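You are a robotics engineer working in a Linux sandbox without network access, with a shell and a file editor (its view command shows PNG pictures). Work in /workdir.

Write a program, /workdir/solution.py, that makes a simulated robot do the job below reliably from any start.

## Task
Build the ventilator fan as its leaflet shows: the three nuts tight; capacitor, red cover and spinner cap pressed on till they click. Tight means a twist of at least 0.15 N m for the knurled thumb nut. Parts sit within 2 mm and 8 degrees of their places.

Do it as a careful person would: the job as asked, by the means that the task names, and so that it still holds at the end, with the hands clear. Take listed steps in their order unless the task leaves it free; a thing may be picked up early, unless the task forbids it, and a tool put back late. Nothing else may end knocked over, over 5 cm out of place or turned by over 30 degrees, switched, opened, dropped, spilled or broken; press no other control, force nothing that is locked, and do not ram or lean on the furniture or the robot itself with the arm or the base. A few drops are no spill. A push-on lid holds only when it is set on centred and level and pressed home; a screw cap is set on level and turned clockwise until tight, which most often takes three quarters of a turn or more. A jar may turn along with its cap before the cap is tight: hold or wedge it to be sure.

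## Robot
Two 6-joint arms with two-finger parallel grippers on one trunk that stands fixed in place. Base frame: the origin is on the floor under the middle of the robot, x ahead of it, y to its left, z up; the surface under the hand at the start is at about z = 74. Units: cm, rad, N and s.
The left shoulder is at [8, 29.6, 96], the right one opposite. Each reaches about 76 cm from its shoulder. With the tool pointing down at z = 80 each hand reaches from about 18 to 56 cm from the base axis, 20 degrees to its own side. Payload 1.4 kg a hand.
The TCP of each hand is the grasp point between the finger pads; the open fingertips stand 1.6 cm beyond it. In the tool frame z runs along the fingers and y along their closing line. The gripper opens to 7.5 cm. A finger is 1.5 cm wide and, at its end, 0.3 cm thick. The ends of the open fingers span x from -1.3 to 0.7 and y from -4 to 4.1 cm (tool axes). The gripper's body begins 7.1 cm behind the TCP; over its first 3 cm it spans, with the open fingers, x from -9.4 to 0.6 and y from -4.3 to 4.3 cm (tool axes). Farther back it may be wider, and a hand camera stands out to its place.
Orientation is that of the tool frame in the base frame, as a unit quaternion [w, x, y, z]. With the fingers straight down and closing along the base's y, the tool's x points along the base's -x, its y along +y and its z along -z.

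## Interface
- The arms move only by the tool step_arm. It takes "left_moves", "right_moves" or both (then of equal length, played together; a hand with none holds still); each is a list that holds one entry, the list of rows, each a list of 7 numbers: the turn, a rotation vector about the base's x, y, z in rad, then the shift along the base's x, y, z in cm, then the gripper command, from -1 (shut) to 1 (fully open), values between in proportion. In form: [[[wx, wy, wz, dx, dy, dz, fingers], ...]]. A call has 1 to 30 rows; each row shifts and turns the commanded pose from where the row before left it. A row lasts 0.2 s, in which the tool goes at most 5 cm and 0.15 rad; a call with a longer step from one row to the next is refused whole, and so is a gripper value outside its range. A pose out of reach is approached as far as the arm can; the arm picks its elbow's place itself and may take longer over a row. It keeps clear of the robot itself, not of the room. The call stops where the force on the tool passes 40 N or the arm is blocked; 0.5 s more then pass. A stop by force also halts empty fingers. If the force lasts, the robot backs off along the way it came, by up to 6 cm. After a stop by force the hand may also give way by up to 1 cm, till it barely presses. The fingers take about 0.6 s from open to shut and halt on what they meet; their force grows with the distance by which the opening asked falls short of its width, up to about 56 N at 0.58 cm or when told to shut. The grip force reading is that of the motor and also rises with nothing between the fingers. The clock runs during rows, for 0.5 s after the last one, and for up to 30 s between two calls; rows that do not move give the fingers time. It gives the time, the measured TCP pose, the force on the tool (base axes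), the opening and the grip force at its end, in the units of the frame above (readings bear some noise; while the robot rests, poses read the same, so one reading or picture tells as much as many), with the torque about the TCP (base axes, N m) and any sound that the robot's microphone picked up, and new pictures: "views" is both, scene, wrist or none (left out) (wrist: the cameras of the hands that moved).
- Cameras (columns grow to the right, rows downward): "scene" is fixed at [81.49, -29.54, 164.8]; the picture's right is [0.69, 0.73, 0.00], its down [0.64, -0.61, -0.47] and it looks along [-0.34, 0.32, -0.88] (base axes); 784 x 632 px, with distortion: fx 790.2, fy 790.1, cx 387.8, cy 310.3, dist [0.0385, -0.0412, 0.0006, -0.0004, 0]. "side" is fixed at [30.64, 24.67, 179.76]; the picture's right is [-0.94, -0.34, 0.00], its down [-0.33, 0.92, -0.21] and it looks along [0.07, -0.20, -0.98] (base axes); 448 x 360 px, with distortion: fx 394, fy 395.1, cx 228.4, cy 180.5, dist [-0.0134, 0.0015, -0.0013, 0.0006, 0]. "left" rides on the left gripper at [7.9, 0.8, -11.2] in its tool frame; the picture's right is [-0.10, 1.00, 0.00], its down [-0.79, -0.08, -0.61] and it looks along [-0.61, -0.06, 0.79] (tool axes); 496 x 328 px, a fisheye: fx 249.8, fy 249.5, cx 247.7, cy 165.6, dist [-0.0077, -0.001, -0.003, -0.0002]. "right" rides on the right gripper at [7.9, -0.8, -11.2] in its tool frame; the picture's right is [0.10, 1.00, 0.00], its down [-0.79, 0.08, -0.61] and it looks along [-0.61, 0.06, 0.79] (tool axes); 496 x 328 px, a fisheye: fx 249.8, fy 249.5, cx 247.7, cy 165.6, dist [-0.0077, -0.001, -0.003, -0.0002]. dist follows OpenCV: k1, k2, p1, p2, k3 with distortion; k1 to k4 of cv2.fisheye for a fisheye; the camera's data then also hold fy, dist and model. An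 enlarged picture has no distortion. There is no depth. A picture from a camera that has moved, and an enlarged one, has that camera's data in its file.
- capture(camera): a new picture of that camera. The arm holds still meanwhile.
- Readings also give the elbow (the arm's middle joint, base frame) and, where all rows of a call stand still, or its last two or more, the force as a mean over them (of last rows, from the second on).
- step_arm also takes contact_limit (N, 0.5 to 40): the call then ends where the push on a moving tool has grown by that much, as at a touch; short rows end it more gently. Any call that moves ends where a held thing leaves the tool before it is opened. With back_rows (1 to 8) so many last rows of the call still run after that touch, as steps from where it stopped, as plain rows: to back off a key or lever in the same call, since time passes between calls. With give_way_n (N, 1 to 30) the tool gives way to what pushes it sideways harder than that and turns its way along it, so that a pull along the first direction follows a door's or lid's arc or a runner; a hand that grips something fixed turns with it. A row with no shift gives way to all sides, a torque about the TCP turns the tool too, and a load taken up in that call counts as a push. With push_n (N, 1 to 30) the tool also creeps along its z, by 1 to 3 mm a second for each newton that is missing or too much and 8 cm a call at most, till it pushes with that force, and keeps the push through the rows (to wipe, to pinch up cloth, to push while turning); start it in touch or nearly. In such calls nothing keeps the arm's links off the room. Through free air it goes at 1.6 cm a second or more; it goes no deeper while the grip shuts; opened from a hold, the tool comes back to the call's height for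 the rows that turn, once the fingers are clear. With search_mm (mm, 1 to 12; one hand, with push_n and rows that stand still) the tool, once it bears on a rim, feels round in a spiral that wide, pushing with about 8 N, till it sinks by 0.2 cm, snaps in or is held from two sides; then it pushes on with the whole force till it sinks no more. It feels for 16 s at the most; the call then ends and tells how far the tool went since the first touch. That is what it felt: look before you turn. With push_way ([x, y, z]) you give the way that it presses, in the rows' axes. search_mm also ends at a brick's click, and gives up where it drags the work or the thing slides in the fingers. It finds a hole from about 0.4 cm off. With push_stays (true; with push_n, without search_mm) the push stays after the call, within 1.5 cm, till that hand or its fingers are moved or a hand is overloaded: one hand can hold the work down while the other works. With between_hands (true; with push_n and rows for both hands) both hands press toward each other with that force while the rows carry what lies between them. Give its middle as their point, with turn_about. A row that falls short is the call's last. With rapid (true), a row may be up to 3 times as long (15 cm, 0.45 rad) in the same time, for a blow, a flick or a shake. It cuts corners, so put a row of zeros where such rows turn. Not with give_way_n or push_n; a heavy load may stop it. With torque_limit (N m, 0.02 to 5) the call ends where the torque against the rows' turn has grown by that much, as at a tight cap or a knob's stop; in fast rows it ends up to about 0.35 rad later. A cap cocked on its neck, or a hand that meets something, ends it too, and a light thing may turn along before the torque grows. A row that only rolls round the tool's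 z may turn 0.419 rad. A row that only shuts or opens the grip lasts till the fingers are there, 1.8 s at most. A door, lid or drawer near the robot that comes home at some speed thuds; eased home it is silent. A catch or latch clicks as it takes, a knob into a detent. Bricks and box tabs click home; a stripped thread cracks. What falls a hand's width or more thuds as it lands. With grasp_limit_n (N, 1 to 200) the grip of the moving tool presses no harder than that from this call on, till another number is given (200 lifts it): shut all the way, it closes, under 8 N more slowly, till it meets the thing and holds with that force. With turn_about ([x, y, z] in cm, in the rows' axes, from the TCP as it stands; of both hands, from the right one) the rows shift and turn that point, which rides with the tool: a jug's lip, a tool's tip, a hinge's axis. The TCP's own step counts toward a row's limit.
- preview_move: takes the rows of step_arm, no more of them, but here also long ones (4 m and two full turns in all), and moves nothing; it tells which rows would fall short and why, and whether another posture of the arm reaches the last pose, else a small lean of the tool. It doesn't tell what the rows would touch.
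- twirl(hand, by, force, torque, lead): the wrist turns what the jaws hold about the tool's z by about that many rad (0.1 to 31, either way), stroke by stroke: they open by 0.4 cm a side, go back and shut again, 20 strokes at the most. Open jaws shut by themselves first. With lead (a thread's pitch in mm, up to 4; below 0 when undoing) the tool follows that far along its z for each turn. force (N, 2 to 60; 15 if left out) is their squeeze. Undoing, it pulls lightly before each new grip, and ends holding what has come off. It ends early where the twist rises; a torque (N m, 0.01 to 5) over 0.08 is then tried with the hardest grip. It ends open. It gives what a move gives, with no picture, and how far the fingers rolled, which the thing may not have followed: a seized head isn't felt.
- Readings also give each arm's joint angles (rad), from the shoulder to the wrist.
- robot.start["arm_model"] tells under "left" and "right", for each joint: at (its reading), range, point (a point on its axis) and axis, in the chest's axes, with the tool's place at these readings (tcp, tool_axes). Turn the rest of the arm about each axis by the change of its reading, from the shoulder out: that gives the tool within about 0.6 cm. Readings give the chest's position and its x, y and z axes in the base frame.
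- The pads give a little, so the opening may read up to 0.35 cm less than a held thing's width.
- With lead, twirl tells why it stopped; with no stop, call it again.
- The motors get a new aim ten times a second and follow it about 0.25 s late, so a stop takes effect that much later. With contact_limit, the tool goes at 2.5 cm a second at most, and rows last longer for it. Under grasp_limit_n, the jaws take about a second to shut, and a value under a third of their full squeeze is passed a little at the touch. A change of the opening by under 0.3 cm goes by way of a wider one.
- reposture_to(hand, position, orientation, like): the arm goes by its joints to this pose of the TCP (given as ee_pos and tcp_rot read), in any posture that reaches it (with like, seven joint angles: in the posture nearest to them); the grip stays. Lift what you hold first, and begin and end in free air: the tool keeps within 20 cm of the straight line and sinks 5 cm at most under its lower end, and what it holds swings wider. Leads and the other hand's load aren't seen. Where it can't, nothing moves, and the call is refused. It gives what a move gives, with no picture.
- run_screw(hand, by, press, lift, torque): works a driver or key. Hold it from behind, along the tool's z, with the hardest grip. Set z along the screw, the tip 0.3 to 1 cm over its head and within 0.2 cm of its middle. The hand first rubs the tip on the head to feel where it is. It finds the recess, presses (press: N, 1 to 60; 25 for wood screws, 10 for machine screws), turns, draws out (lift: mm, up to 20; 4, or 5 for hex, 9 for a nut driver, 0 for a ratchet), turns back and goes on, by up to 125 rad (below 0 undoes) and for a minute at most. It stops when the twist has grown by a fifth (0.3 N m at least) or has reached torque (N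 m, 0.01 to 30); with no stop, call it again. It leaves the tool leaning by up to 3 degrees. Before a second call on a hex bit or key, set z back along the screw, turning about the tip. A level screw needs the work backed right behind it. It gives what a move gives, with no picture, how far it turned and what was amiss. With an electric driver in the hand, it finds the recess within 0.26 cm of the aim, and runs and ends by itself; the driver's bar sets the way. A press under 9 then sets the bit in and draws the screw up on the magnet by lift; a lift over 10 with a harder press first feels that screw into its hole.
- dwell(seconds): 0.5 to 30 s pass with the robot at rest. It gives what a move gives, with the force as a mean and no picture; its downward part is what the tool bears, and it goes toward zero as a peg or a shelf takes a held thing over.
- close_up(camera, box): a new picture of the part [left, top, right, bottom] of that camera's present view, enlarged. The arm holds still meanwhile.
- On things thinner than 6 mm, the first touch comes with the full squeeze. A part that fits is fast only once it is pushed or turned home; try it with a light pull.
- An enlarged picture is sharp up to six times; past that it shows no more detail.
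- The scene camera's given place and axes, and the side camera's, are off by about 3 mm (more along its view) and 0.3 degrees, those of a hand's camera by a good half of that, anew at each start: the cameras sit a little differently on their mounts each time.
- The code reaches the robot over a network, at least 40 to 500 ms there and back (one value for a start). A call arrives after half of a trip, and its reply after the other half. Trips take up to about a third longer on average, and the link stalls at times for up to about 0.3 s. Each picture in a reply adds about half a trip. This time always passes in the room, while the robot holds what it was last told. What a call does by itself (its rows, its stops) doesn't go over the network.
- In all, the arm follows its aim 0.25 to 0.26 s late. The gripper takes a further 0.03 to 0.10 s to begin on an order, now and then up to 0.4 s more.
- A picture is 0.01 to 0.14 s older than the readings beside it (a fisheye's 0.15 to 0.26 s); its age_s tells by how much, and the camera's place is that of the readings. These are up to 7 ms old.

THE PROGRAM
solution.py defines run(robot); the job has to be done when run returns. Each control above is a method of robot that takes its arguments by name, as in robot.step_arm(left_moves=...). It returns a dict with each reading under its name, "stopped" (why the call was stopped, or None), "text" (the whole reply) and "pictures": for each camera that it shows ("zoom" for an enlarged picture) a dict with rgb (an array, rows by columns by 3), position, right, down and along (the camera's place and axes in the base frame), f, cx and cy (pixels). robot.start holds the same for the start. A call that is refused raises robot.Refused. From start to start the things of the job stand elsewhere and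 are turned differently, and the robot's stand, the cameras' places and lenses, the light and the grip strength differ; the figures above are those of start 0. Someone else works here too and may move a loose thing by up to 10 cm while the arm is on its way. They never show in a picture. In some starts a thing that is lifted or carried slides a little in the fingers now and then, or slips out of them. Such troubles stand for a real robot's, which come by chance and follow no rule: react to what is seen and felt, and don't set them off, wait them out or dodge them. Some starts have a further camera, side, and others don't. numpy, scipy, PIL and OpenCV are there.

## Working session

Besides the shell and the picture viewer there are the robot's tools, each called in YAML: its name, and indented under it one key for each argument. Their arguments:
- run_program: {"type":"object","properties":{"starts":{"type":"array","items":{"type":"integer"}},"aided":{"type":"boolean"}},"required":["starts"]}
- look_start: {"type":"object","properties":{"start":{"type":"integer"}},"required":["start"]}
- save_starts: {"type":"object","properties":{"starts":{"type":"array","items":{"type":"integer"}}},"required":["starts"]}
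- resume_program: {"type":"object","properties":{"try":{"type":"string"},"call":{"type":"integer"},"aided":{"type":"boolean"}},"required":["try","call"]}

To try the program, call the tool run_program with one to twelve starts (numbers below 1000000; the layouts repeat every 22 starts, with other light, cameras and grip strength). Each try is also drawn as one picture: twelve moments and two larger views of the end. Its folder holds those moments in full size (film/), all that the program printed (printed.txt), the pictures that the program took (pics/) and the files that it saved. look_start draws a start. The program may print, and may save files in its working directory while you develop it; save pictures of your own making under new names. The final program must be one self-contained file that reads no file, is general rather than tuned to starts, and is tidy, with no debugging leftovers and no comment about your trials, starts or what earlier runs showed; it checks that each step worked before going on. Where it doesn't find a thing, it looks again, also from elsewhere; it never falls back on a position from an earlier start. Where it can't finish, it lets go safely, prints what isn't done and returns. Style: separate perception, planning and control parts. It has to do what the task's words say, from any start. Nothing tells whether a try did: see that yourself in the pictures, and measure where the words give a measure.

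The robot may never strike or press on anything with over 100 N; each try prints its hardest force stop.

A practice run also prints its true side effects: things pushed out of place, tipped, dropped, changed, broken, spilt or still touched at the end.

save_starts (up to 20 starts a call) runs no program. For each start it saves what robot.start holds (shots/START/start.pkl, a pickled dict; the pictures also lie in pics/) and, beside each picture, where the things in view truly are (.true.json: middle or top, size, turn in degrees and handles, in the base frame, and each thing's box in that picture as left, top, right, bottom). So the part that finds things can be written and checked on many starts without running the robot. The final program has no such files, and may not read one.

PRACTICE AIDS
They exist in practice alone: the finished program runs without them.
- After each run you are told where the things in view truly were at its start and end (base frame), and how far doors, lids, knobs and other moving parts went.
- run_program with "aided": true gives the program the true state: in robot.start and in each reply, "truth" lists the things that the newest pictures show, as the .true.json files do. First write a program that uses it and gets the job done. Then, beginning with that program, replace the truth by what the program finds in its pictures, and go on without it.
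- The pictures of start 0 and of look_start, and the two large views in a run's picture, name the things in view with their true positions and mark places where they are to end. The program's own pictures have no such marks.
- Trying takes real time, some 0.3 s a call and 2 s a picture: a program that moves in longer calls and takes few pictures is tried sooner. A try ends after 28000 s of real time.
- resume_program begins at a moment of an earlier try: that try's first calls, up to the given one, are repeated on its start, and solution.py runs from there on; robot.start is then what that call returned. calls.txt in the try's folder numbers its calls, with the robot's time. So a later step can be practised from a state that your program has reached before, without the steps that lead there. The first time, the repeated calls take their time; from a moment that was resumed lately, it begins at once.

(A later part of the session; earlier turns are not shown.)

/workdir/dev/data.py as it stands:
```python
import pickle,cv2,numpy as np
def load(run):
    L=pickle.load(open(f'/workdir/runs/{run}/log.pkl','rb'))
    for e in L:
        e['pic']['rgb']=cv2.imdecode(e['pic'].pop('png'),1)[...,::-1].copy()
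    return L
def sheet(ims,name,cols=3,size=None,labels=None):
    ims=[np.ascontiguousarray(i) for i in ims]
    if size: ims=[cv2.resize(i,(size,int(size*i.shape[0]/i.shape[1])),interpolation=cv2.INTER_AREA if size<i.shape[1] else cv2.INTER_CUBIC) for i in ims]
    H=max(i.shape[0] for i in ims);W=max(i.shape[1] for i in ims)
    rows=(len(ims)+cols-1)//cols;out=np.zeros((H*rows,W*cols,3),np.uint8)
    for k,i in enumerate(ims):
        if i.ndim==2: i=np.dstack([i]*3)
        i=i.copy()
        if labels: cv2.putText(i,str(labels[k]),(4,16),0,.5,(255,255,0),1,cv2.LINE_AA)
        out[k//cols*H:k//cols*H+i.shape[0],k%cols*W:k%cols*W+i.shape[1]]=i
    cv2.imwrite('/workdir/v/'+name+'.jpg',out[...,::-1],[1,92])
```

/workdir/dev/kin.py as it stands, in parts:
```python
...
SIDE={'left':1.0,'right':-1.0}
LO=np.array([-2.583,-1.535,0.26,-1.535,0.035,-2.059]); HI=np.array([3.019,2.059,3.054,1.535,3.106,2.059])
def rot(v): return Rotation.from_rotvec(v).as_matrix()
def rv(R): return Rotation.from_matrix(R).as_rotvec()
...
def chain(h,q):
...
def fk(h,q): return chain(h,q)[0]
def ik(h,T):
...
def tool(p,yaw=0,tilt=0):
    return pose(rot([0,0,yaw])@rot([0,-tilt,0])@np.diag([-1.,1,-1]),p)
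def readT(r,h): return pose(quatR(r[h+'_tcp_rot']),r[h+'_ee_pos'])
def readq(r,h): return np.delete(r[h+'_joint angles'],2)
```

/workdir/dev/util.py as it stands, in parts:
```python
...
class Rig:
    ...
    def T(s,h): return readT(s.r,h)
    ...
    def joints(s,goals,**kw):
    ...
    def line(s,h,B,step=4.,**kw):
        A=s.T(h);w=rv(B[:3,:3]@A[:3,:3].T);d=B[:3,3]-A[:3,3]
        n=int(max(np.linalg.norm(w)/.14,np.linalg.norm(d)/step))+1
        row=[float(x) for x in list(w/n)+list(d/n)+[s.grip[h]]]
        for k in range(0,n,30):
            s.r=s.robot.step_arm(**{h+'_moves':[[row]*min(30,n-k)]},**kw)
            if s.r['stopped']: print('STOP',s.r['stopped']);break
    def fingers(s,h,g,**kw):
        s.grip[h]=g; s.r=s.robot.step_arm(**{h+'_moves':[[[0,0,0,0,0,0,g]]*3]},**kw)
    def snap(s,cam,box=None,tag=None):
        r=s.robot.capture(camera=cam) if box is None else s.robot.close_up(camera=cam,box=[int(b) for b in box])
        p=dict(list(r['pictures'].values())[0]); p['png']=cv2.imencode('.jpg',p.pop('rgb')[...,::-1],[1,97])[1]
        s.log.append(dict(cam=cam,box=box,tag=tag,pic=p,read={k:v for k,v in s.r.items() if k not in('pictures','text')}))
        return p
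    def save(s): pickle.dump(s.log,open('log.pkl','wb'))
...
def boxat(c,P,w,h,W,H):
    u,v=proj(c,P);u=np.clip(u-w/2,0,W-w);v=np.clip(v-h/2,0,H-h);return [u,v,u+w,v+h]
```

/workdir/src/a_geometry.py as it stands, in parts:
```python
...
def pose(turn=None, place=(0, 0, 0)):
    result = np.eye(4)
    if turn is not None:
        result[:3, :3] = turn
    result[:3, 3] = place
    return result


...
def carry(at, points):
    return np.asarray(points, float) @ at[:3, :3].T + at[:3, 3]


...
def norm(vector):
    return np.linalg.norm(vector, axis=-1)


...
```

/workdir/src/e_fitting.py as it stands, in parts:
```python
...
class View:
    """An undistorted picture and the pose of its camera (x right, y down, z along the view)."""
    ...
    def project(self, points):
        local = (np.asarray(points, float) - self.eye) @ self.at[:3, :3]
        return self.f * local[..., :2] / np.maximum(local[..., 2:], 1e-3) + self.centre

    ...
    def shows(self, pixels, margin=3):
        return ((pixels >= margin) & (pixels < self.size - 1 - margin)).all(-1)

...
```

View /workdir/v/a.jpg

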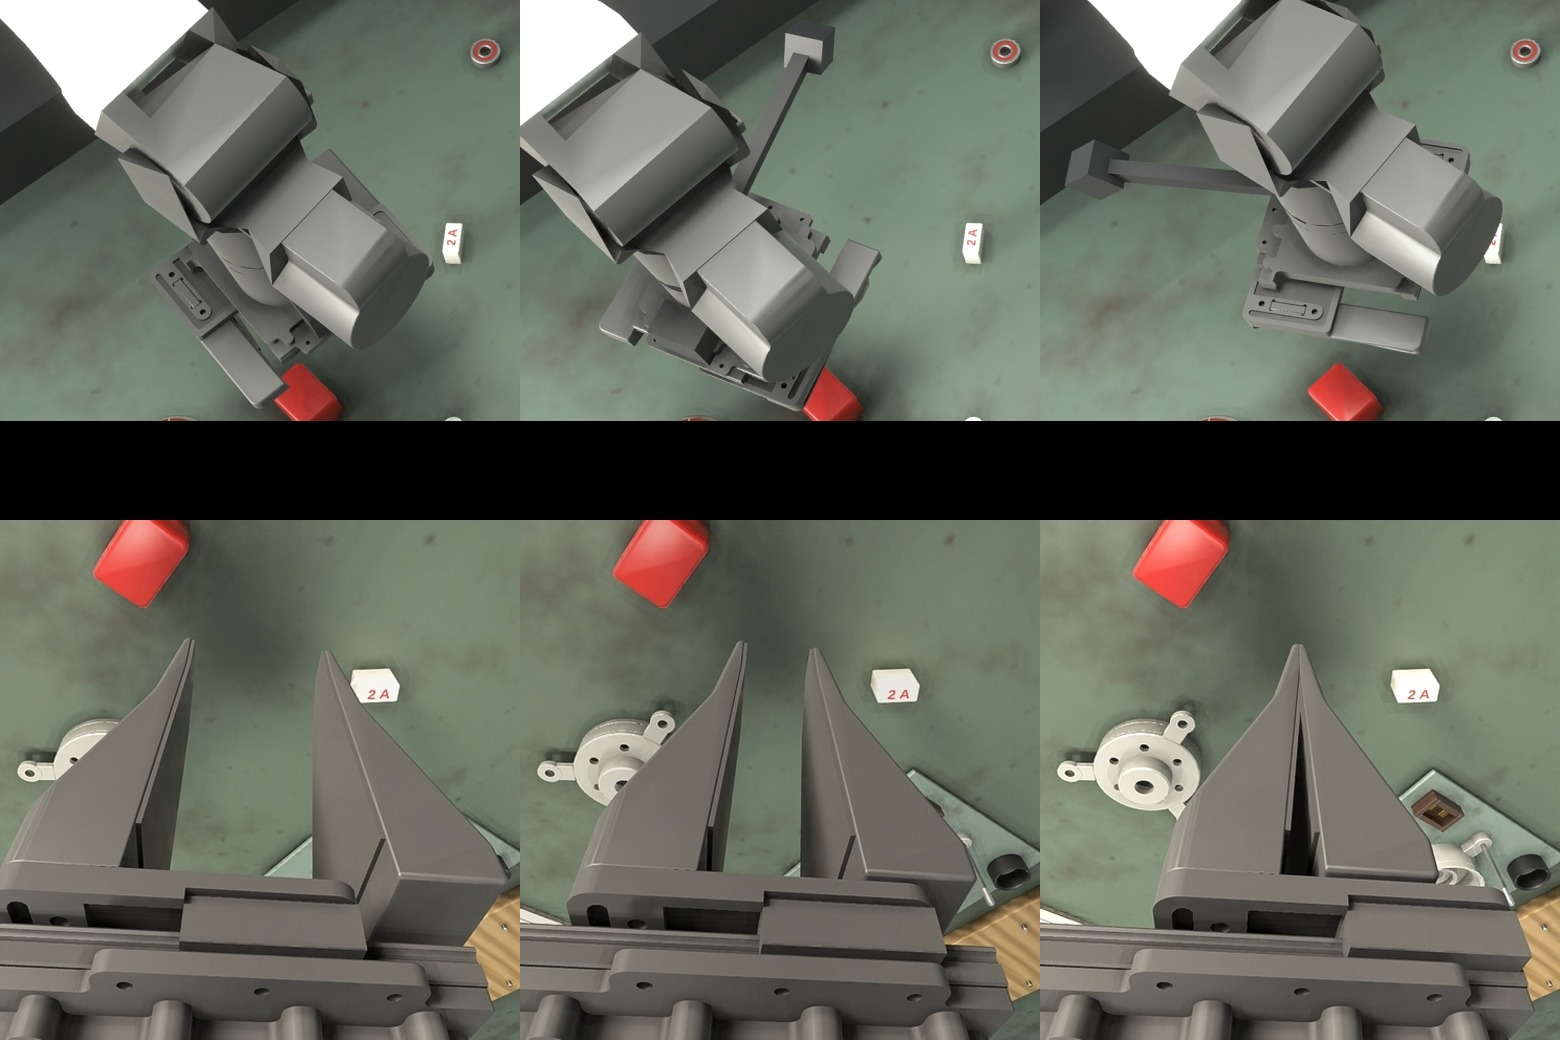

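```bash
cd /workdir; cat > solution.py <<'EOF'
import sys,os,time;sys.path.insert(0,'/workdir/dev')
from util import *
def lag(robot):
    g=Rig(robot);rng=np.random.default_rng(1);log=[]
    cmd={h:g.T(h) for h in SIDE}
    def go(goals,zero=0):
        n=1
        for h,B in goals.items():
            A=cmd[h];n=max(n,int(max(np.linalg.norm(rv(B[:3,:3]@A[:3,:3].T))/.1,np.linalg.norm(B[:3,3]-A[:3,3])/3))+1)
        mv={}
        for h,B in goals.items():
            A=cmd[h];row=[float(x) for x in list(rv(B[:3,:3]@A[:3,:3].T)/n)+list((B[:3,3]-A[:3,3])/n)]+[1]
            mv[h+'_moves']=[[row]*n+[[0,0,0,0,0,0,1]]*zero];cmd[h]=B
        r=robot.step_arm(**mv)
        log.append((dict(cmd),n,zero,{k:v for k,v in r.items() if k not in('pictures','text')}))
    for x,y in ((36,16),(48,22)):
        c={h:tool([x,y*s,88],-s*.5) for h,s in SIDE.items()}
        go(c);go(c);go(c)
        for k in range(14):
            d=rng.normal(size=3);d*=rng.choice([.3,1,3])/np.linalg.norm(d);d[2]=abs(d[2])*(k%2)
            t={h:pose(c[h][:3,:3],c[h][:3,3]+d) for h in c}
            go(t);go(t);go(t,4)
        go(c)
        for j in range(6):
            for s in (1,-1):
                for k in range(8):
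                    go({h:fk(h,ik(h,cmd[h])+np.eye(6)[j]*s*.003) for h in c})
    pickle.dump(log,open('lag.pkl','wb'))
def shape(robot):
    g=Rig(robot);sc=robot.start['pictures']['scene']
    g.joints({'left':np.array([-0.3,-0.35,2.0,1.49,1.571,0])})
    for name,k in (('y',1),('x',0)):
      for sg in (1,-1):
        best=None
        for P in ([50,-20,100],[55,-20,105],[45,-10,100],[45,-25,100],[55,-30,105]):
          P=np.array(P,float);v=P-sc['position'];v/=np.linalg.norm(v);v*=sg
          e=np.cross(v,[0,0,1]);e/=np.linalg.norm(e)
          for a in np.arange(0,6.28,.1):
            z=rot(v*a)@e
            R=np.column_stack([np.cross(v,z),v,z] if k else [v,np.cross(z,v),z])
            q=ik('right',pose(R,P))
            if q is None or (P+R@[7.9,0,-11.2])[2]<90: continue
            m=min((q-LO).min(),(HI-q).min())
            if best is None or m>best[0]: best=(m,q,P,R)
        if best is None or best[0]<.1: print('none',name,sg);continue
        print(name,sg,best[1]);g.joints({'right':best[1]})
        for gr in (1,-1):
            g.fingers('right',gr);g.snap('scene',boxat(sc,best[2]-best[3][:,2]*5,220,177,784,632),name)
    g.save()
def run(robot):
    s=int(os.getcwd().split('start')[-1])
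    shape(robot) if s==22 else lag(robot)
EOF
```

```text
(no output)
```

run_program:
  starts: [0,2,22]
  aided: true

```text
start 0: the program ran to its end; ended at 287 s after 284 calls; force stops 0; side effects: none; picture: runs/007_start0/film.png
truly, at the start (base frame, cm): ventilator frame middle [48.7, 5.4, 77.3], turned -85.0 degrees; long distance tube middle [44.1, 23.8, 77.2], turned 116.0 degrees; long distance tube middle [36.3, 39.3, 76.0], turned 39.0 degrees; long distance tube middle [53.5, 38.4, 76.0], turned -97.0 degrees; red-sealed bearing middle [26.8, 1.8, 74.4], turned -151.0 degrees; red-sealed bearing middle [43.9, 40.8, 74.4], turned -86.0 degrees; small wound stator middle [38.9, -34.7, 75.9], turned -81.0 degrees; cage rotor middle [67.2, 35.0, 79.0], turned 93.0 degrees; nylon spacer middle [37.4, 10.4, 74.5], turned -52.0 degrees; three-eared end shield middle [53.1, -19.2, 75.4], turned -81.0 degrees; shaft collar middle [35.9, 16.8, 74.4], turned -13.0 degrees; fan propeller middle [64.9, 3.5, 75.1], turned -87.0 degrees; porcelain fuse carrier middle [38.4, -10.8, 75.0], turned 134.0 degrees; knurled thumb nut middle [55.5, 19.2, 75.9], turned -164.0 degrees; knurled thumb nut middle [49.4, 36.1, 74.7], turned -12.0 degrees; knurled thumb nut middle [69.1, 20.6, 74.7], turned 33.0 degrees
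truly, at the end (base frame, cm): ventilator frame middle [48.7, 5.4, 77.3], turned -85.0 degrees; long distance tube middle [44.1, 23.8, 77.2], turned 116.0 degrees; long distance tube middle [36.3, 39.3, 76.0], turned 39.0 degrees; long distance tube middle [53.5, 38.4, 76.0], turned -97.0 degrees; red-sealed bearing middle [26.8, 1.8, 74.4], turned -151.0 degrees; red-sealed bearing middle [43.9, 40.8, 74.4], turned -86.0 degrees; small wound stator middle [38.9, -34.7, 75.9], turned -81.0 degrees; cage rotor middle [67.2, 35.0, 79.0], turned 93.0 degrees; nylon spacer middle [37.4, 10.4, 74.5], turned -52.0 degrees; three-eared end shield middle [53.1, -19.2, 75.4], turned -81.0 degrees; shaft collar middle [35.9, 16.8, 74.4], turned -13.0 degrees; fan propeller middle [64.9, 3.5, 75.1], turned -87.0 degrees; porcelain fuse carrier middle [38.4, -10.8, 75.0], turned 134.0 degrees; knurled thumb nut middle [55.5, 19.2, 75.9], turned -164.0 degrees; knurled thumb nut middle [49.4, 36.1, 74.7], turned -12.0 degrees; knurled thumb nut middle [69.1, 20.6, 74.7], turned 33.0 degrees

start 2: the program ran to its end; ended at 288 s after 284 calls; force stops 0; side effects: none; picture: runs/007_start2/film.png
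truly, at the start (base frame, cm): ventilator frame middle [49.3, -3.0, 77.3], turned -90.0 degrees; long distance tube middle [59.7, 15.8, 77.2], turned -170.0 degrees; long distance tube middle [56.6, 10.9, 76.0], turned 125.0 degrees; long distance tube middle [37.7, 3.4, 76.0], turned -55.0 degrees; red-sealed bearing middle [31.6, -1.0, 74.4], turned -130.0 degrees; red-sealed bearing middle [31.5, 5.9, 74.4], turned -71.0 degrees; small wound stator middle [38.3, -31.7, 75.9], turned -7.0 degrees; cage rotor middle [49.6, 32.6, 79.0], turned 19.0 degrees; nylon spacer middle [71.8, 31.3, 74.5], turned -111.0 degrees; three-eared end shield middle [50.0, -23.0, 75.4], turned 97.0 degrees; shaft collar middle [61.5, 31.4, 74.4], turned -27.0 degrees; fan propeller middle [64.4, -3.7, 75.1], turned -4.0 degrees; porcelain fuse carrier middle [37.7, 24.5, 75.0], turned -124.0 degrees; knurled thumb nut middle [43.0, 16.1, 75.9], turned 26.0 degrees; knurled thumb nut middle [54.9, 34.9, 74.7], turned -27.0 degrees; knurled thumb nut middle [43.4, 30.5, 74.7], turned -144.0 degrees
truly, at the end (base frame, cm): ventilator frame middle [49.3, -3.0, 77.3], turned -90.0 degrees; long distance tube middle [59.7, 15.8, 77.2], turned -170.0 degrees; long distance tube middle [56.6, 10.9, 76.0], turned 125.0 degrees; long distance tube middle [37.7, 3.4, 76.0], turned -55.0 degrees; red-sealed bearing middle [31.6, -1.0, 74.4], turned -130.0 degrees; red-sealed bearing middle [31.5, 5.9, 74.4], turned -71.0 degrees; small wound stator middle [38.3, -31.7, 75.9], turned -7.0 degrees; cage rotor middle [49.6, 32.6, 79.0], turned 19.0 degrees; nylon spacer middle [71.8, 31.3, 74.5], turned -111.0 degrees; three-eared end shield middle [50.0, -23.0, 75.4], turned 97.0 degrees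; shaft collar middle [61.5, 31.4, 74.4], turned -27.0 degrees; fan propeller middle [64.4, -3.7, 75.1], turned -4.0 degrees; porcelain fuse carrier middle [37.7, 24.5, 75.0], turned -124.0 degrees; knurled thumb nut middle [43.0, 16.1, 75.9], turned 26.0 degrees; knurled thumb nut middle [54.9, 34.9, 74.7], turned -27.0 degrees; knurled thumb nut middle [43.4, 30.5, 74.7], turned -144.0 degrees

start 22: the program ran to its end; ended at 36 s after 21 calls; force stops 0; side effects: none; picture: runs/007_start22/film.png
truly, at the start (base frame, cm): ventilator frame middle [48.7, 5.4, 77.3], turned -85.0 degrees; long distance tube middle [44.1, 23.8, 77.2], turned 116.0 degrees; long distance tube middle [36.3, 39.3, 76.0], turned 39.0 degrees; long distance tube middle [53.5, 38.4, 76.0], turned -97.0 degrees; red-sealed bearing middle [26.8, 1.8, 74.4], turned -151.0 degrees; red-sealed bearing middle [43.9, 40.8, 74.4], turned -86.0 degrees; small wound stator middle [38.9, -34.7, 75.9], turned -81.0 degrees; cage rotor middle [67.2, 35.0, 79.0], turned 93.0 degrees; nylon spacer middle [37.4, 10.4, 74.5], turned -52.0 degrees; three-eared end shield middle [53.1, -19.2, 75.4], turned -81.0 degrees; shaft collar middle [35.9, 16.8, 74.4], turned -13.0 degrees; fan propeller middle [64.9, 3.5, 75.1], turned -87.0 degrees; porcelain fuse carrier middle [38.4, -10.8, 75.0], turned 134.0 degrees; knurled thumb nut middle [55.5, 19.2, 75.9], turned -164.0 degrees; knurled thumb nut middle [49.4, 36.1, 74.7], turned -12.0 degrees; knurled thumb nut middle [69.1, 20.6, 74.7], turned 33.0 degrees
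truly, at the end (base frame, cm): ventilator frame middle [48.7, 5.4, 77.3], turned -85.0 degrees; long distance tube middle [44.1, 23.8, 77.2], turned 116.0 degrees; long distance tube middle [36.3, 39.3, 76.0], turned 39.0 degrees; long distance tube middle [53.5, 38.4, 76.0], turned -97.0 degrees; red-sealed bearing middle [26.8, 1.8, 74.4], turned -151.0 degrees; red-sealed bearing middle [43.9, 40.8, 74.4], turned -86.0 degrees; small wound stator middle [38.9, -34.7, 75.9], turned -81.0 degrees; cage rotor middle [67.2, 35.0, 79.0], turned 93.0 degrees; nylon spacer middle [37.4, 10.4, 74.5], turned -52.0 degrees; three-eared end shield middle [53.1, -19.2, 75.4], turned -81.0 degrees; shaft collar middle [35.9, 16.8, 74.4], turned -13.0 degrees; fan propeller middle [64.9, 3.5, 75.1], turned -87.0 degrees; porcelain fuse carrier middle [38.4, -10.8, 75.0], turned 134.0 degrees; knurled thumb nut middle [55.5, 19.2, 75.9], turned -164.0 degrees; knurled thumb nut middle [49.4, 36.1, 74.7], turned -12.0 degrees; knurled thumb nut middle [69.1, 20.6, 74.7], turned 33.0 degrees
y 1 [ 0.36773653  0.14524106  1.86137015  0.01245768  1.88385589 -0.8564481 ]
y -1 [-0.21376949  0.11544215  2.14526172 -0.31888295  1.16365064  1.91022851]
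x 1 [0.04817723 0.12206769 1.74885434 0.23773308 1.82541306 0.44394668]
x -1 [ 0.821129    0.4697468   1.49011904  1.03123896  2.36163417 -1.55326978]
```

```bash
cd /workdir; export OPENBLAS_NUM_THREADS=1; cat > /tmp/lag.py <<'EOF'
import sys;sys.path.insert(0,'/workdir/dev')
from kin import *;from data import *
np.set_printoptions(precision=1,suppress=True,linewidth=200)
L=pickle.load(open('runs/007_start0/lag.pkl','rb'))
h='right';pq=None;pc=None
for i,(c,n,z,r) in enumerate(L[:24]+L[45:100]):
    qc=ik(h,c[h]);q=readq(r,h);T,P,A=chain(h,q)
    F=np.array(r[h+'_ft_force']);M=np.array(r[h+'_wrist_torque'])
    tau=np.cross(A,T[:3,3]-P)@F/100+A@M
    if pq is not None: print(n,z,'dcmd',np.round((qc-pc)*1e3).astype(int),'lag',np.round((qc-q)*1e3).astype(int),'tau',tau,'dp',(readT(r,h)[:3,3]-c[h][:3,3])*10)
    pq,pc=q,qc
L=load('007_start22')
sheet([e['pic']['rgb'] for e in L][:2]+[e['pic']['rgb'] for e in L][4:6],'a',2)
EOF
python /tmp/lag.py | sed 's/  */ /g'
```

```text
1 0 dcmd [0 0 0 0 0 0] lag [-10 7 3 -4 0 -12] tau [-0. -0.4 -0.6 -0.3 0. 0. ] dp [-0.8 3.5 2.9]
1 0 dcmd [0 0 0 0 0 0] lag [-10 7 3 -4 0 -12] tau [ 0. -0.4 -0.2 0.1 -0. 0. ] dp [-0.8 3.5 2.9]
1 0 dcmd [ 47 79 -120 41 0 47] lag [-3 6 -3 6 0 -7] tau [ 0.1 0.8 2.1 1.4 -0. -0. ] dp [0.2 1.2 0.9]
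1 0 dcmd [0 0 0 0 0 0] lag [-1 6 -3 8 0 -6] tau [-0.2 0.6 0.9 0.5 0.1 -0.1] dp [0.6 1.2 1. ]
1 4 dcmd [0 0 0 0 0 0] lag [-3 6 -3 8 0 -6] tau [ 0.1 0.3 0.8 0.5 -0.1 -0. ] dp [0.6 1.3 1.1]
1 0 dcmd [-46 6 -67 61 0 -46] lag [ -7 9 -6 6 0 -11] tau [-0. 0.8 1.7 1. -0. 0.1] dp [-0.5 3.3 1.9]
1 0 dcmd [0 0 0 0 0 0] lag [ -7 11 -6 8 0 -11] tau [-0.1 0.3 0.8 0.5 0. 0. ] dp [-0.3 3.4 2. ]
1 4 dcmd [0 0 0 0 0 0] lag [ -7 9 -6 8 0 -11] tau [-0.1 -0. 0.5 0.5 -0. 0. ] dp [-0.2 3.4 2. ]
1 0 dcmd [ 7 17 32 -48 0 7] lag [-2 6 2 -1 0 -4] tau [ 0.3 -0.4 -0.4 -0.1 -0.2 0. ] dp [0.2 0.9 2.3]
1 0 dcmd [0 0 0 0 0 0] lag [-2 6 2 -3 0 -4] tau [ 0. -0. -0. 0. -0. 0.] dp [0. 0.6 2.5]
1 4 dcmd [0 0 0 0 0 0] lag [-2 6 2 -3 0 -4] tau [ 0.1 0. -0.1 -0. -0. -0. ] dp [0. 0.6 2.4]
2 0 dcmd [-84 -83 105 -22 0 -84] lag [-4 -9 6 -4 -2 -8] tau [ 0. -0.4 -1.6 -1.2 -0.1 0. ] dp [-0. 1.6 -1.3]
1 0 dcmd [0 0 0 0 0 0] lag [ -4 -11 6 -4 -2 -8] tau [ 0.2 -0. -0.7 -0.6 -0.1 -0. ] dp [-0.3 1.6 -1.4]
1 4 dcmd [0 0 0 0 0 0] lag [ -4 -11 6 -4 -2 -8] tau [ 0.4 -0.2 -0.7 -0.5 -0.2 0.1] dp [-0.3 1.6 -1.5]
2 0 dcmd [102 -27 62 -35 0 102] lag [ -5 -12 8 -6 0 -7] tau [-0.3 -1. -1.8 -0.8 0.2 -0.2] dp [ 0.1 1.7 -1. ]
1 0 dcmd [0 0 0 0 0 0] lag [ -3 -12 8 -6 0 -7] tau [-0.1 -0.2 -0.7 -0.5 0. -0. ] dp [-0. 1.4 -1.1]
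1 4 dcmd [0 0 0 0 0 0] lag [ -3 -12 8 -6 0 -7] tau [-0.1 -0.5 -1.2 -0.7 0. -0. ] dp [-0.1 1.4 -1.1]
1 0 dcmd [-23 -28 41 -12 0 -23] lag [ -6 -8 11 -11 0 -10] tau [ 0.1 -0.3 -1.2 -0.9 -0.1 0.1] dp [-0.8 2.4 0.4]
1 0 dcmd [0 0 0 0 0 0] lag [ -8 -8 11 -11 0 -12] tau [ 0.1 -0.1 -0.7 -0.6 -0. -0. ] dp [-0.8 2.5 0.2]
1 4 dcmd [0 0 0 0 0 0] lag [ -8 -8 11 -11 0 -12] tau [-0.1 -0.3 -0.9 -0.6 0. 0. ] dp [-0.8 2.5 0.2]
1 0 dcmd [ 58 59 -86 27 0 58] lag [-1 5 4 -1 2 2] tau [-0.2 -0. 1.3 1.2 0.2 0. ] dp [0.9 0.9 2.4]
1 0 dcmd [0 0 0 0 0 0] lag [ 1 5 4 -1 0 2] tau [ 0.1 0.1 0.4 0.3 -0. -0. ] dp [1.3 0.8 2.6]
1 4 dcmd [0 0 0 0 0 0] lag [ 1 5 4 -1 0 2] tau [-0.2 0.2 0.7 0.5 0.1 -0. ] dp [1.3 0.8 2.6]
1 0 dcmd [-61 -23 34 -11 0 -61] lag [ 4 3 2 -4 0 7] tau [-0.1 -0. 0.6 0.5 0.1 -0. ] dp [ 0.7 -1.3 2.1]
1 0 dcmd [3 0 0 0 0 0] lag [ 4 5 2 -6 0 5] tau [ 0.1 -0. -0.1 -0. -0.1 0. ] dp [ 0.6 -1.4 2.2]
1 0 dcmd [3 0 0 0 0 0] lag [ 3 5 2 -6 0 2] tau [-0.1 0. 0.1 0.1 0.1 -0. ] dp [ 0.6 -1. 2.1]
1 0 dcmd [3 0 0 0 0 0] lag [ 3 5 2 -6 0 -2] tau [-0.2 0.2 0.1 -0. 0.1 -0.1] dp [ 0.5 -0.7 2. ]
1 0 dcmd [3 0 0 0 0 0] lag [ 0 3 0 -4 0 2] tau [-0.1 -0.1 0.3 0.4 0. -0. ] dp [ 0.2 -0.4 1.6]
1 0 dcmd [3 0 0 0 0 0] lag [ 2 5 -4 0 0 0] tau [-0.1 -0.2 -0.5 -0.3 0.1 0. ] dp [-0.2 -0.6 0.8]
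1 0 dcmd [3 0 0 0 0 0] lag [ 1 5 -4 1 0 -2] tau [-0.5 -0.6 -1.4 -0.8 0.3 -0.2] dp [-0. -0.7 0.8]
1 0 dcmd [3 0 0 0 0 0] lag [ 1 3 -4 0 0 0] tau [-0.2 0. 0.2 0.2 0.1 0. ] dp [-0.4 -0.3 0.7]
1 0 dcmd [3 0 0 0 0 0] lag [ 2 3 -4 0 0 0] tau [-0.1 0. 0.3 0.2 0.1 -0. ] dp [-0.2 -0.7 0.7]
1 0 dcmd [-3 0 0 0 0 0] lag [ 1 3 -4 0 0 0] tau [ 0.1 -0.4 -0.5 -0.1 -0. 0. ] dp [-0.3 -0.2 0.7]
1 0 dcmd [-3 0 0 0 0 0] lag [ 1 3 -4 0 0 2] tau [-0.2 0.8 2.4 1.7 0.1 -0.1] dp [-0.2 -0.8 0.2]
1 0 dcmd [-3 0 0 0 0 0] lag [-2 3 -2 0 0 3] tau [-0. 0.1 0.5 0.4 -0. -0. ] dp [-0.4 0.1 0.6]
1 0 dcmd [-3 0 0 0 0 0] lag [-1 3 -2 0 0 2] tau [ 0.1 0.3 0.7 0.4 -0.1 0. ] dp [-0.4 0.3 0.8]
1 0 dcmd [-3 0 0 0 0 0] lag [-3 5 -2 0 0 2] tau [ 0.3 -0.1 -0.5 -0.4 -0.2 0.1] dp [-0.4 0.4 1. ]
1 0 dcmd [-3 0 0 0 0 0] lag [-6 3 -2 0 0 -2] tau [ 0. -0. 0.1 0.1 -0. -0. ] dp [-1. 1.3 0.8]
1 0 dcmd [-3 0 0 0 0 0] lag [-3 5 -4 1 0 0] tau [ 0.2 -0.2 -0.5 -0.3 -0.1 0. ] dp [-0.7 0.6 1. ]
1 0 dcmd [-3 0 0 0 0 0] lag [-6 5 -4 1 0 0] tau [-0.1 -0.8 -2.2 -1.5 0.1 -0.1] dp [-1. 1.6 1.1]
1 0 dcmd [0 3 0 0 0 0] lag [-5 6 -4 0 0 2] tau [ 0.2 -0.1 -0.1 0. -0. 0. ] dp [-0.8 1.1 1.6]
1 0 dcmd [0 3 0 0 0 0] lag [-3 7 -4 1 2 -2] tau [ 0.2 -0.3 -1.6 -1.3 -0.1 0.1] dp [-0.2 0.8 1.6]
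1 0 dcmd [0 3 0 0 0 0] lag [-5 9 -4 3 0 -4] tau [-0. -0.4 -0.8 -0.4 0. -0. ] dp [-0.2 1.3 2.1]
1 0 dcmd [0 3 0 0 0 0] lag [-3 8 -4 1 0 -2] tau [ 0.3 0.7 2.6 2. -0.2 0.1] dp [-0.3 0.7 1.9]
1 0 dcmd [0 3 0 0 0 0] lag [-5 9 -4 1 0 -2] tau [-0.2 0. 0.4 0.4 0.1 -0. ] dp [-0.5 1.3 2.3]
1 0 dcmd [0 3 0 0 0 0] lag [-3 7 -2 1 0 -2] tau [-0.1 -0.4 -1.3 -0.9 0. 0. ] dp [-0.1 1.3 1.9]
1 0 dcmd [0 3 0 0 0 0] lag [-5 3 2 -2 0 -2] tau [-0.1 -0.4 -1.2 -0.9 -0. 0. ] dp [-0. 1.3 1.9]
1 0 dcmd [0 3 0 0 0 0] lag [-6 6 2 -2 0 -4] tau [-0.2 0.8 2.2 1.5 0.1 -0.1] dp [-0.4 2.4 2.4]
1 0 dcmd [ 0 -3 0 0 0 0] lag [-3 3 2 -2 0 -2] tau [-0. 0.1 0.1 0. -0.1 -0. ] dp [-0. 1.4 1.7]
1 0 dcmd [ 0 -3 0 0 0 0] lag [-3 0 2 -2 0 -2] tau [ 0.5 0. 0.1 0.1 -0.3 0.1] dp [-0.2 1.1 0.9]
1 0 dcmd [ 0 -3 0 0 0 0] lag [-3 -3 2 -4 0 -2] tau [ 0.1 0.3 0.2 -0. -0.1 0. ] dp [-0.6 0.8 0.2]
1 0 dcmd [ 0 -3 0 0 0 0] lag [-3 -6 2 -2 0 -2] tau [-0.1 0.1 0.2 0.1 0.1 -0. ] dp [-0.7 0.7 -0.8]
1 0 dcmd [ 0 -3 0 0 0 0] lag [-1 -5 2 -2 2 -2] tau [-0. -0.1 -0.5 -0.4 0. -0. ] dp [-0.4 0.5 -1.2]
1 0 dcmd [ 0 -3 0 0 0 0] lag [-1 -8 2 -2 2 0] tau [ 0.2 0.1 -0. -0.2 -0.1 0. ] dp [-0.8 0.2 -2.1]
1 0 dcmd [ 0 -3 0 0 0 0] lag [-5 -4 0 0 -2 -2] tau [ 0.3 -0.4 -1.5 -1.1 -0.2 -0. ] dp [-0.9 1.1 -1.3]
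1 0 dcmd [ 0 -3 0 0 0 0] lag [-3 -7 0 -4 -2 -2] tau [ 0.1 0.3 0.1 -0.2 -0.1 0.1] dp [-1.2 0.2 -2. ]
1 0 dcmd [0 0 3 0 0 0] lag [-3 -9 3 -2 -2 -2] tau [-0. -0. -0.5 -0.4 -0. 0. ] dp [-0. 0.6 -1.6]
1 0 dcmd [0 0 3 0 0 0] lag [-3 -6 1 0 -2 -2] tau [ 0. -0.1 -0.9 -0.7 -0. -0. ] dp [-0.6 0.5 -1.4]
1 0 dcmd [0 0 3 0 0 0] lag [-3 -2 -1 0 -2 -2] tau [-0.1 0.3 0.2 -0.1 0. 0. ] dp [-1.4 0.2 -0.7]
1 0 dcmd [0 0 3 0 0 0] lag [-3 -2 -2 0 -2 -2] tau [-0.2 -0.3 -0.9 -0.6 0.1 -0. ] dp [-0.9 0.4 -0.5]
1 0 dcmd [0 0 3 0 0 0] lag [-3 -2 1 0 -2 -2] tau [ 0.1 -0.4 -0.7 -0.4 -0.1 -0. ] dp [-0.1 1.2 -0.5]
1 0 dcmd [0 0 3 0 0 0] lag [-3 -2 1 0 -2 -2] tau [ 0.1 -0.3 -0.8 -0.5 -0.1 0. ] dp [-0.1 1. -0.1]
1 0 dcmd [0 0 3 0 0 0] lag [-3 -2 4 0 -2 -2] tau [ 0. -0.2 -0.6 -0.4 -0. 0. ] dp [0.4 1.2 0.2]
1 0 dcmd [0 0 3 0 0 0] lag [-5 -2 -4 3 0 -2] tau [-0.2 -0.4 0.3 0.6 0.1 -0.1] dp [-1.3 0.9 -1.5]
1 0 dcmd [ 0 0 -3 0 0 0] lag [-3 -2 -7 1 0 -2] tau [-0.2 0.1 -0.1 -0.2 0.1 -0. ] dp [-1.8 -0.1 -1.8]
1 0 dcmd [ 0 0 -3 0 0 0] lag [-3 -2 -5 1 0 -2] tau [ 0.4 0.6 1.2 0.6 -0.2 0.1] dp [-1.1 0.1 -1.2]
1 0 dcmd [ 0 0 -3 0 0 0] lag [-3 -2 -4 1 0 0] tau [ 0.2 -0.5 -1.4 -0.9 -0.1 0. ] dp [-0.7 0.4 -1. ]
1 0 dcmd [ 0 0 -3 0 0 0] lag [-3 -2 -5 0 0 0] tau [-0. 0.3 0.7 0.4 0.1 -0. ] dp [-1.9 0.1 -1.5]
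1 0 dcmd [ 0 0 -3 0 0 0] lag [-3 -2 -3 0 0 0] tau [-0.1 0.3 0.4 0.1 -0. 0. ] dp [-1. 0.1 -0.9]
1 0 dcmd [ 0 0 -3 0 0 0] lag [-1 -2 -4 0 0 0] tau [ 0.3 0.3 0.3 0.1 -0.1 0.1] dp [-1.6 -0.1 -1.2]
1 0 dcmd [ 0 0 -3 0 0 0] lag [-1 -2 -2 0 0 0] tau [-0.2 0.5 1.2 0.8 0.1 0. ] dp [-0.5 -0.1 -0.7]
1 0 dcmd [ 0 0 -3 0 0 0] lag [-5 -2 0 -2 -2 0] tau [-0.4 0.7 1.9 1.2 0.1 -0. ] dp [-0.8 0.8 -0.2]
1 0 dcmd [0 0 0 3 0 0] lag [ 1 0 -2 4 0 2] tau [ 0.4 -0.5 -2.1 -1.6 -0.2 0. ] dp [ 0.7 -0.2 -0.3]
1 0 dcmd [0 0 0 3 0 0] lag [-1 0 -4 6 0 2] tau [ 0.1 -0.2 -0.9 -0.7 -0. 0. ] dp [ 0.1 0.6 -1. ]
1 0 dcmd [0 0 0 3 0 0] lag [-3 0 -5 9 0 2] tau [ 0.1 -0.5 -1.6 -1.2 -0. -0. ] dp [ 0.3 1.3 -1.2]
1 0 dcmd [0 0 0 3 0 0] lag [-5 -2 -2 1 -2 2] tau [-0.1 0.9 2.6 1.7 -0.1 0. ] dp [-0.4 0.8 -0.6]
1 0 dcmd [0 0 0 3 0 0] lag [-3 -2 -2 4 0 2] tau [-0.1 -0.1 -0.3 -0.2 0.1 -0. ] dp [ 0.3 1.1 -0.4]
1 0 dcmd [0 0 0 3 0 0] lag [-3 -2 -2 7 0 2] tau [-0.1 -0.1 -0.5 -0.4 0. 0. ] dp [ 1. 1.4 -0.5]
```

View /workdir/v/a.jpg

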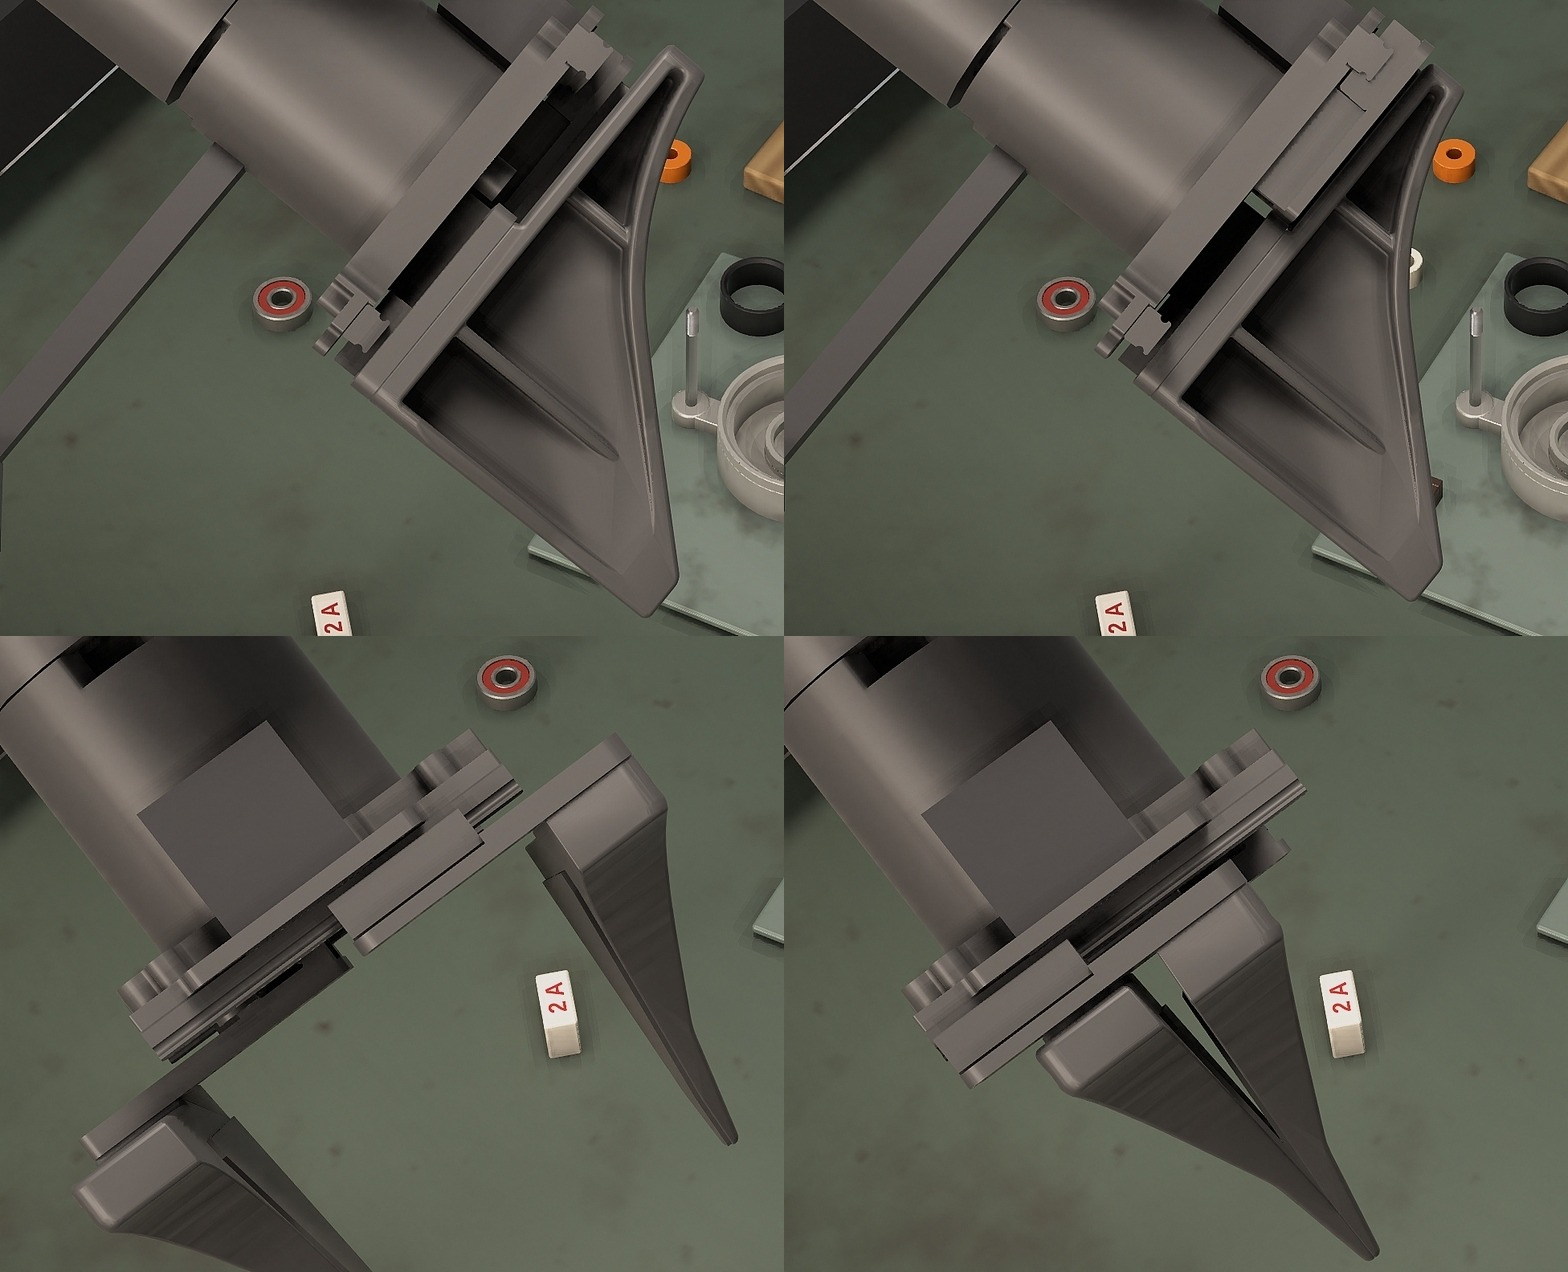

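```bash
cd /workdir; export OPENBLAS_NUM_THREADS=1; cat > /tmp/f.py <<'EOF'
exec(open('/workdir/dev/meas.py').read())
import kin
L=load('007_start22');out=[]
for i,pl in ((1,'xz'),(5,'yz')):
    e=L[i];v=View(e['pic']);T=kin.readT(e['read'],'right')
    g=np.mgrid[-13:4:.025,-12:6:.025] if pl=='xz' else np.mgrid[-13:4:.025,-9:9:.025]
    P=np.stack([g[1],0*g[0],g[0]] if pl=='xz' else [0*g[0],g[1],g[0]],-1)
    im=cv2.remap(v.rgb,v.project(carry(T,P)).astype(np.float32),None,cv2.INTER_LINEAR)
    for k in range(0,720,40): cv2.line(im,(k,0),(k,680),(255,255,0),1);cv2.putText(im,str(int(round(g[1][0,k]))),(k+2,12),0,.4,(255,255,255))
    for k in range(0,680,40): cv2.line(im,(0,k),(720,k),(255,255,0),1);cv2.putText(im,str(int(round(g[0][k,0]))),(2,k+12),0,.4,(255,255,255))
    out.append(im)
sheet(out,'a',2)
EOF
python /tmp/f.py
```

```text
(no output)
```

View /workdir/v/a.jpg

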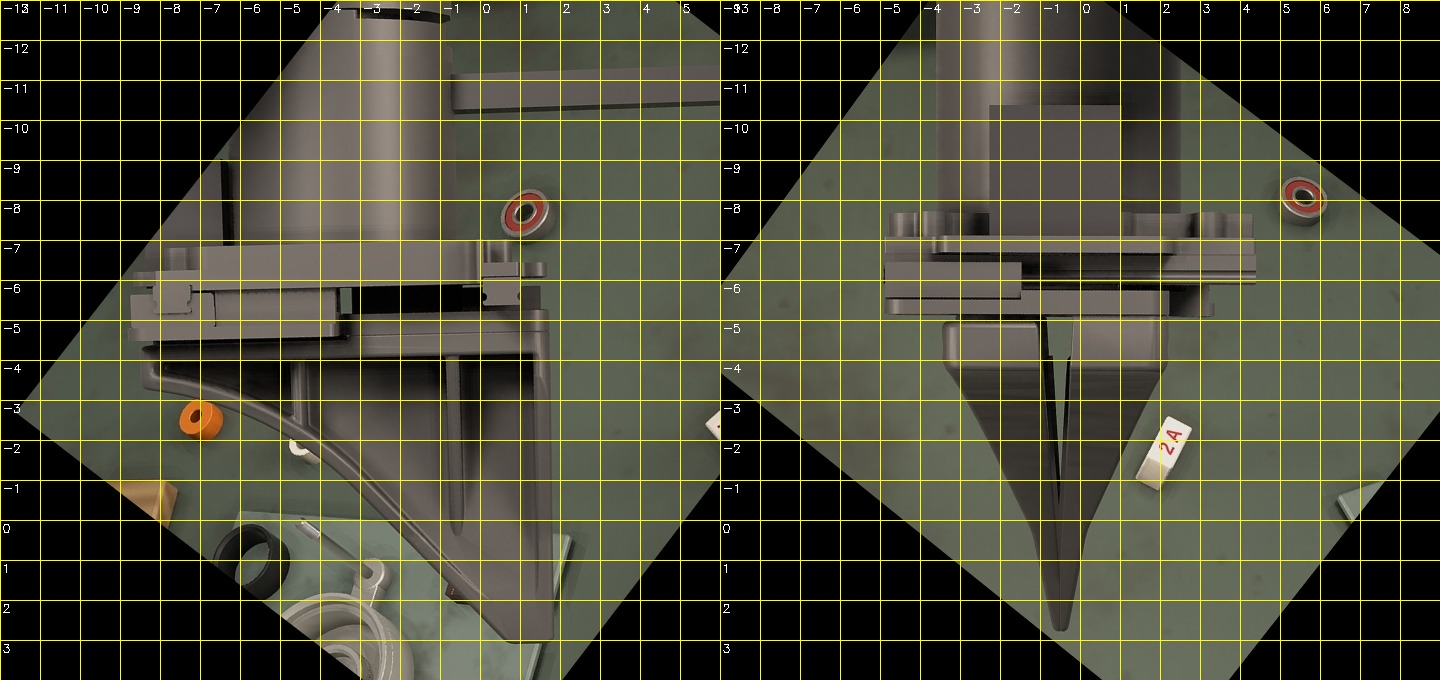

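```bash
cd /workdir; export OPENBLAS_NUM_THREADS=1
cat > /tmp/f.py <<'EOF'
exec(open('/workdir/dev/meas.py').read())
out=[]
for st in (0,2,3,4,10,17):
    L=load(f'005_start{st}');g=np.mgrid[14:80:.1,-8:48:.1];P=np.stack([94-g[0],40-g[1],0*g[0]+75.2],-1);im=np.zeros(P.shape,np.uint8)
    for e in L:
        if e['tag']=='tile' and e['cam']=='scene':
            v=View(e['pic']);px=v.project(P);m=v.shows(px,1);im[m]=cv2.remap(v.rgb,px.astype(np.float32),None,cv2.INTER_LINEAR)[m]
    out.append(im)
sheet(out,'a',3)
L=load('006_start0')
sheet([e['pic']['rgb'] for e in L if e['tag'] in('prop','rotor','cover','shield')],'b',4,size=420)
EOF
python /tmp/f.py
```

```text
(no output)
```

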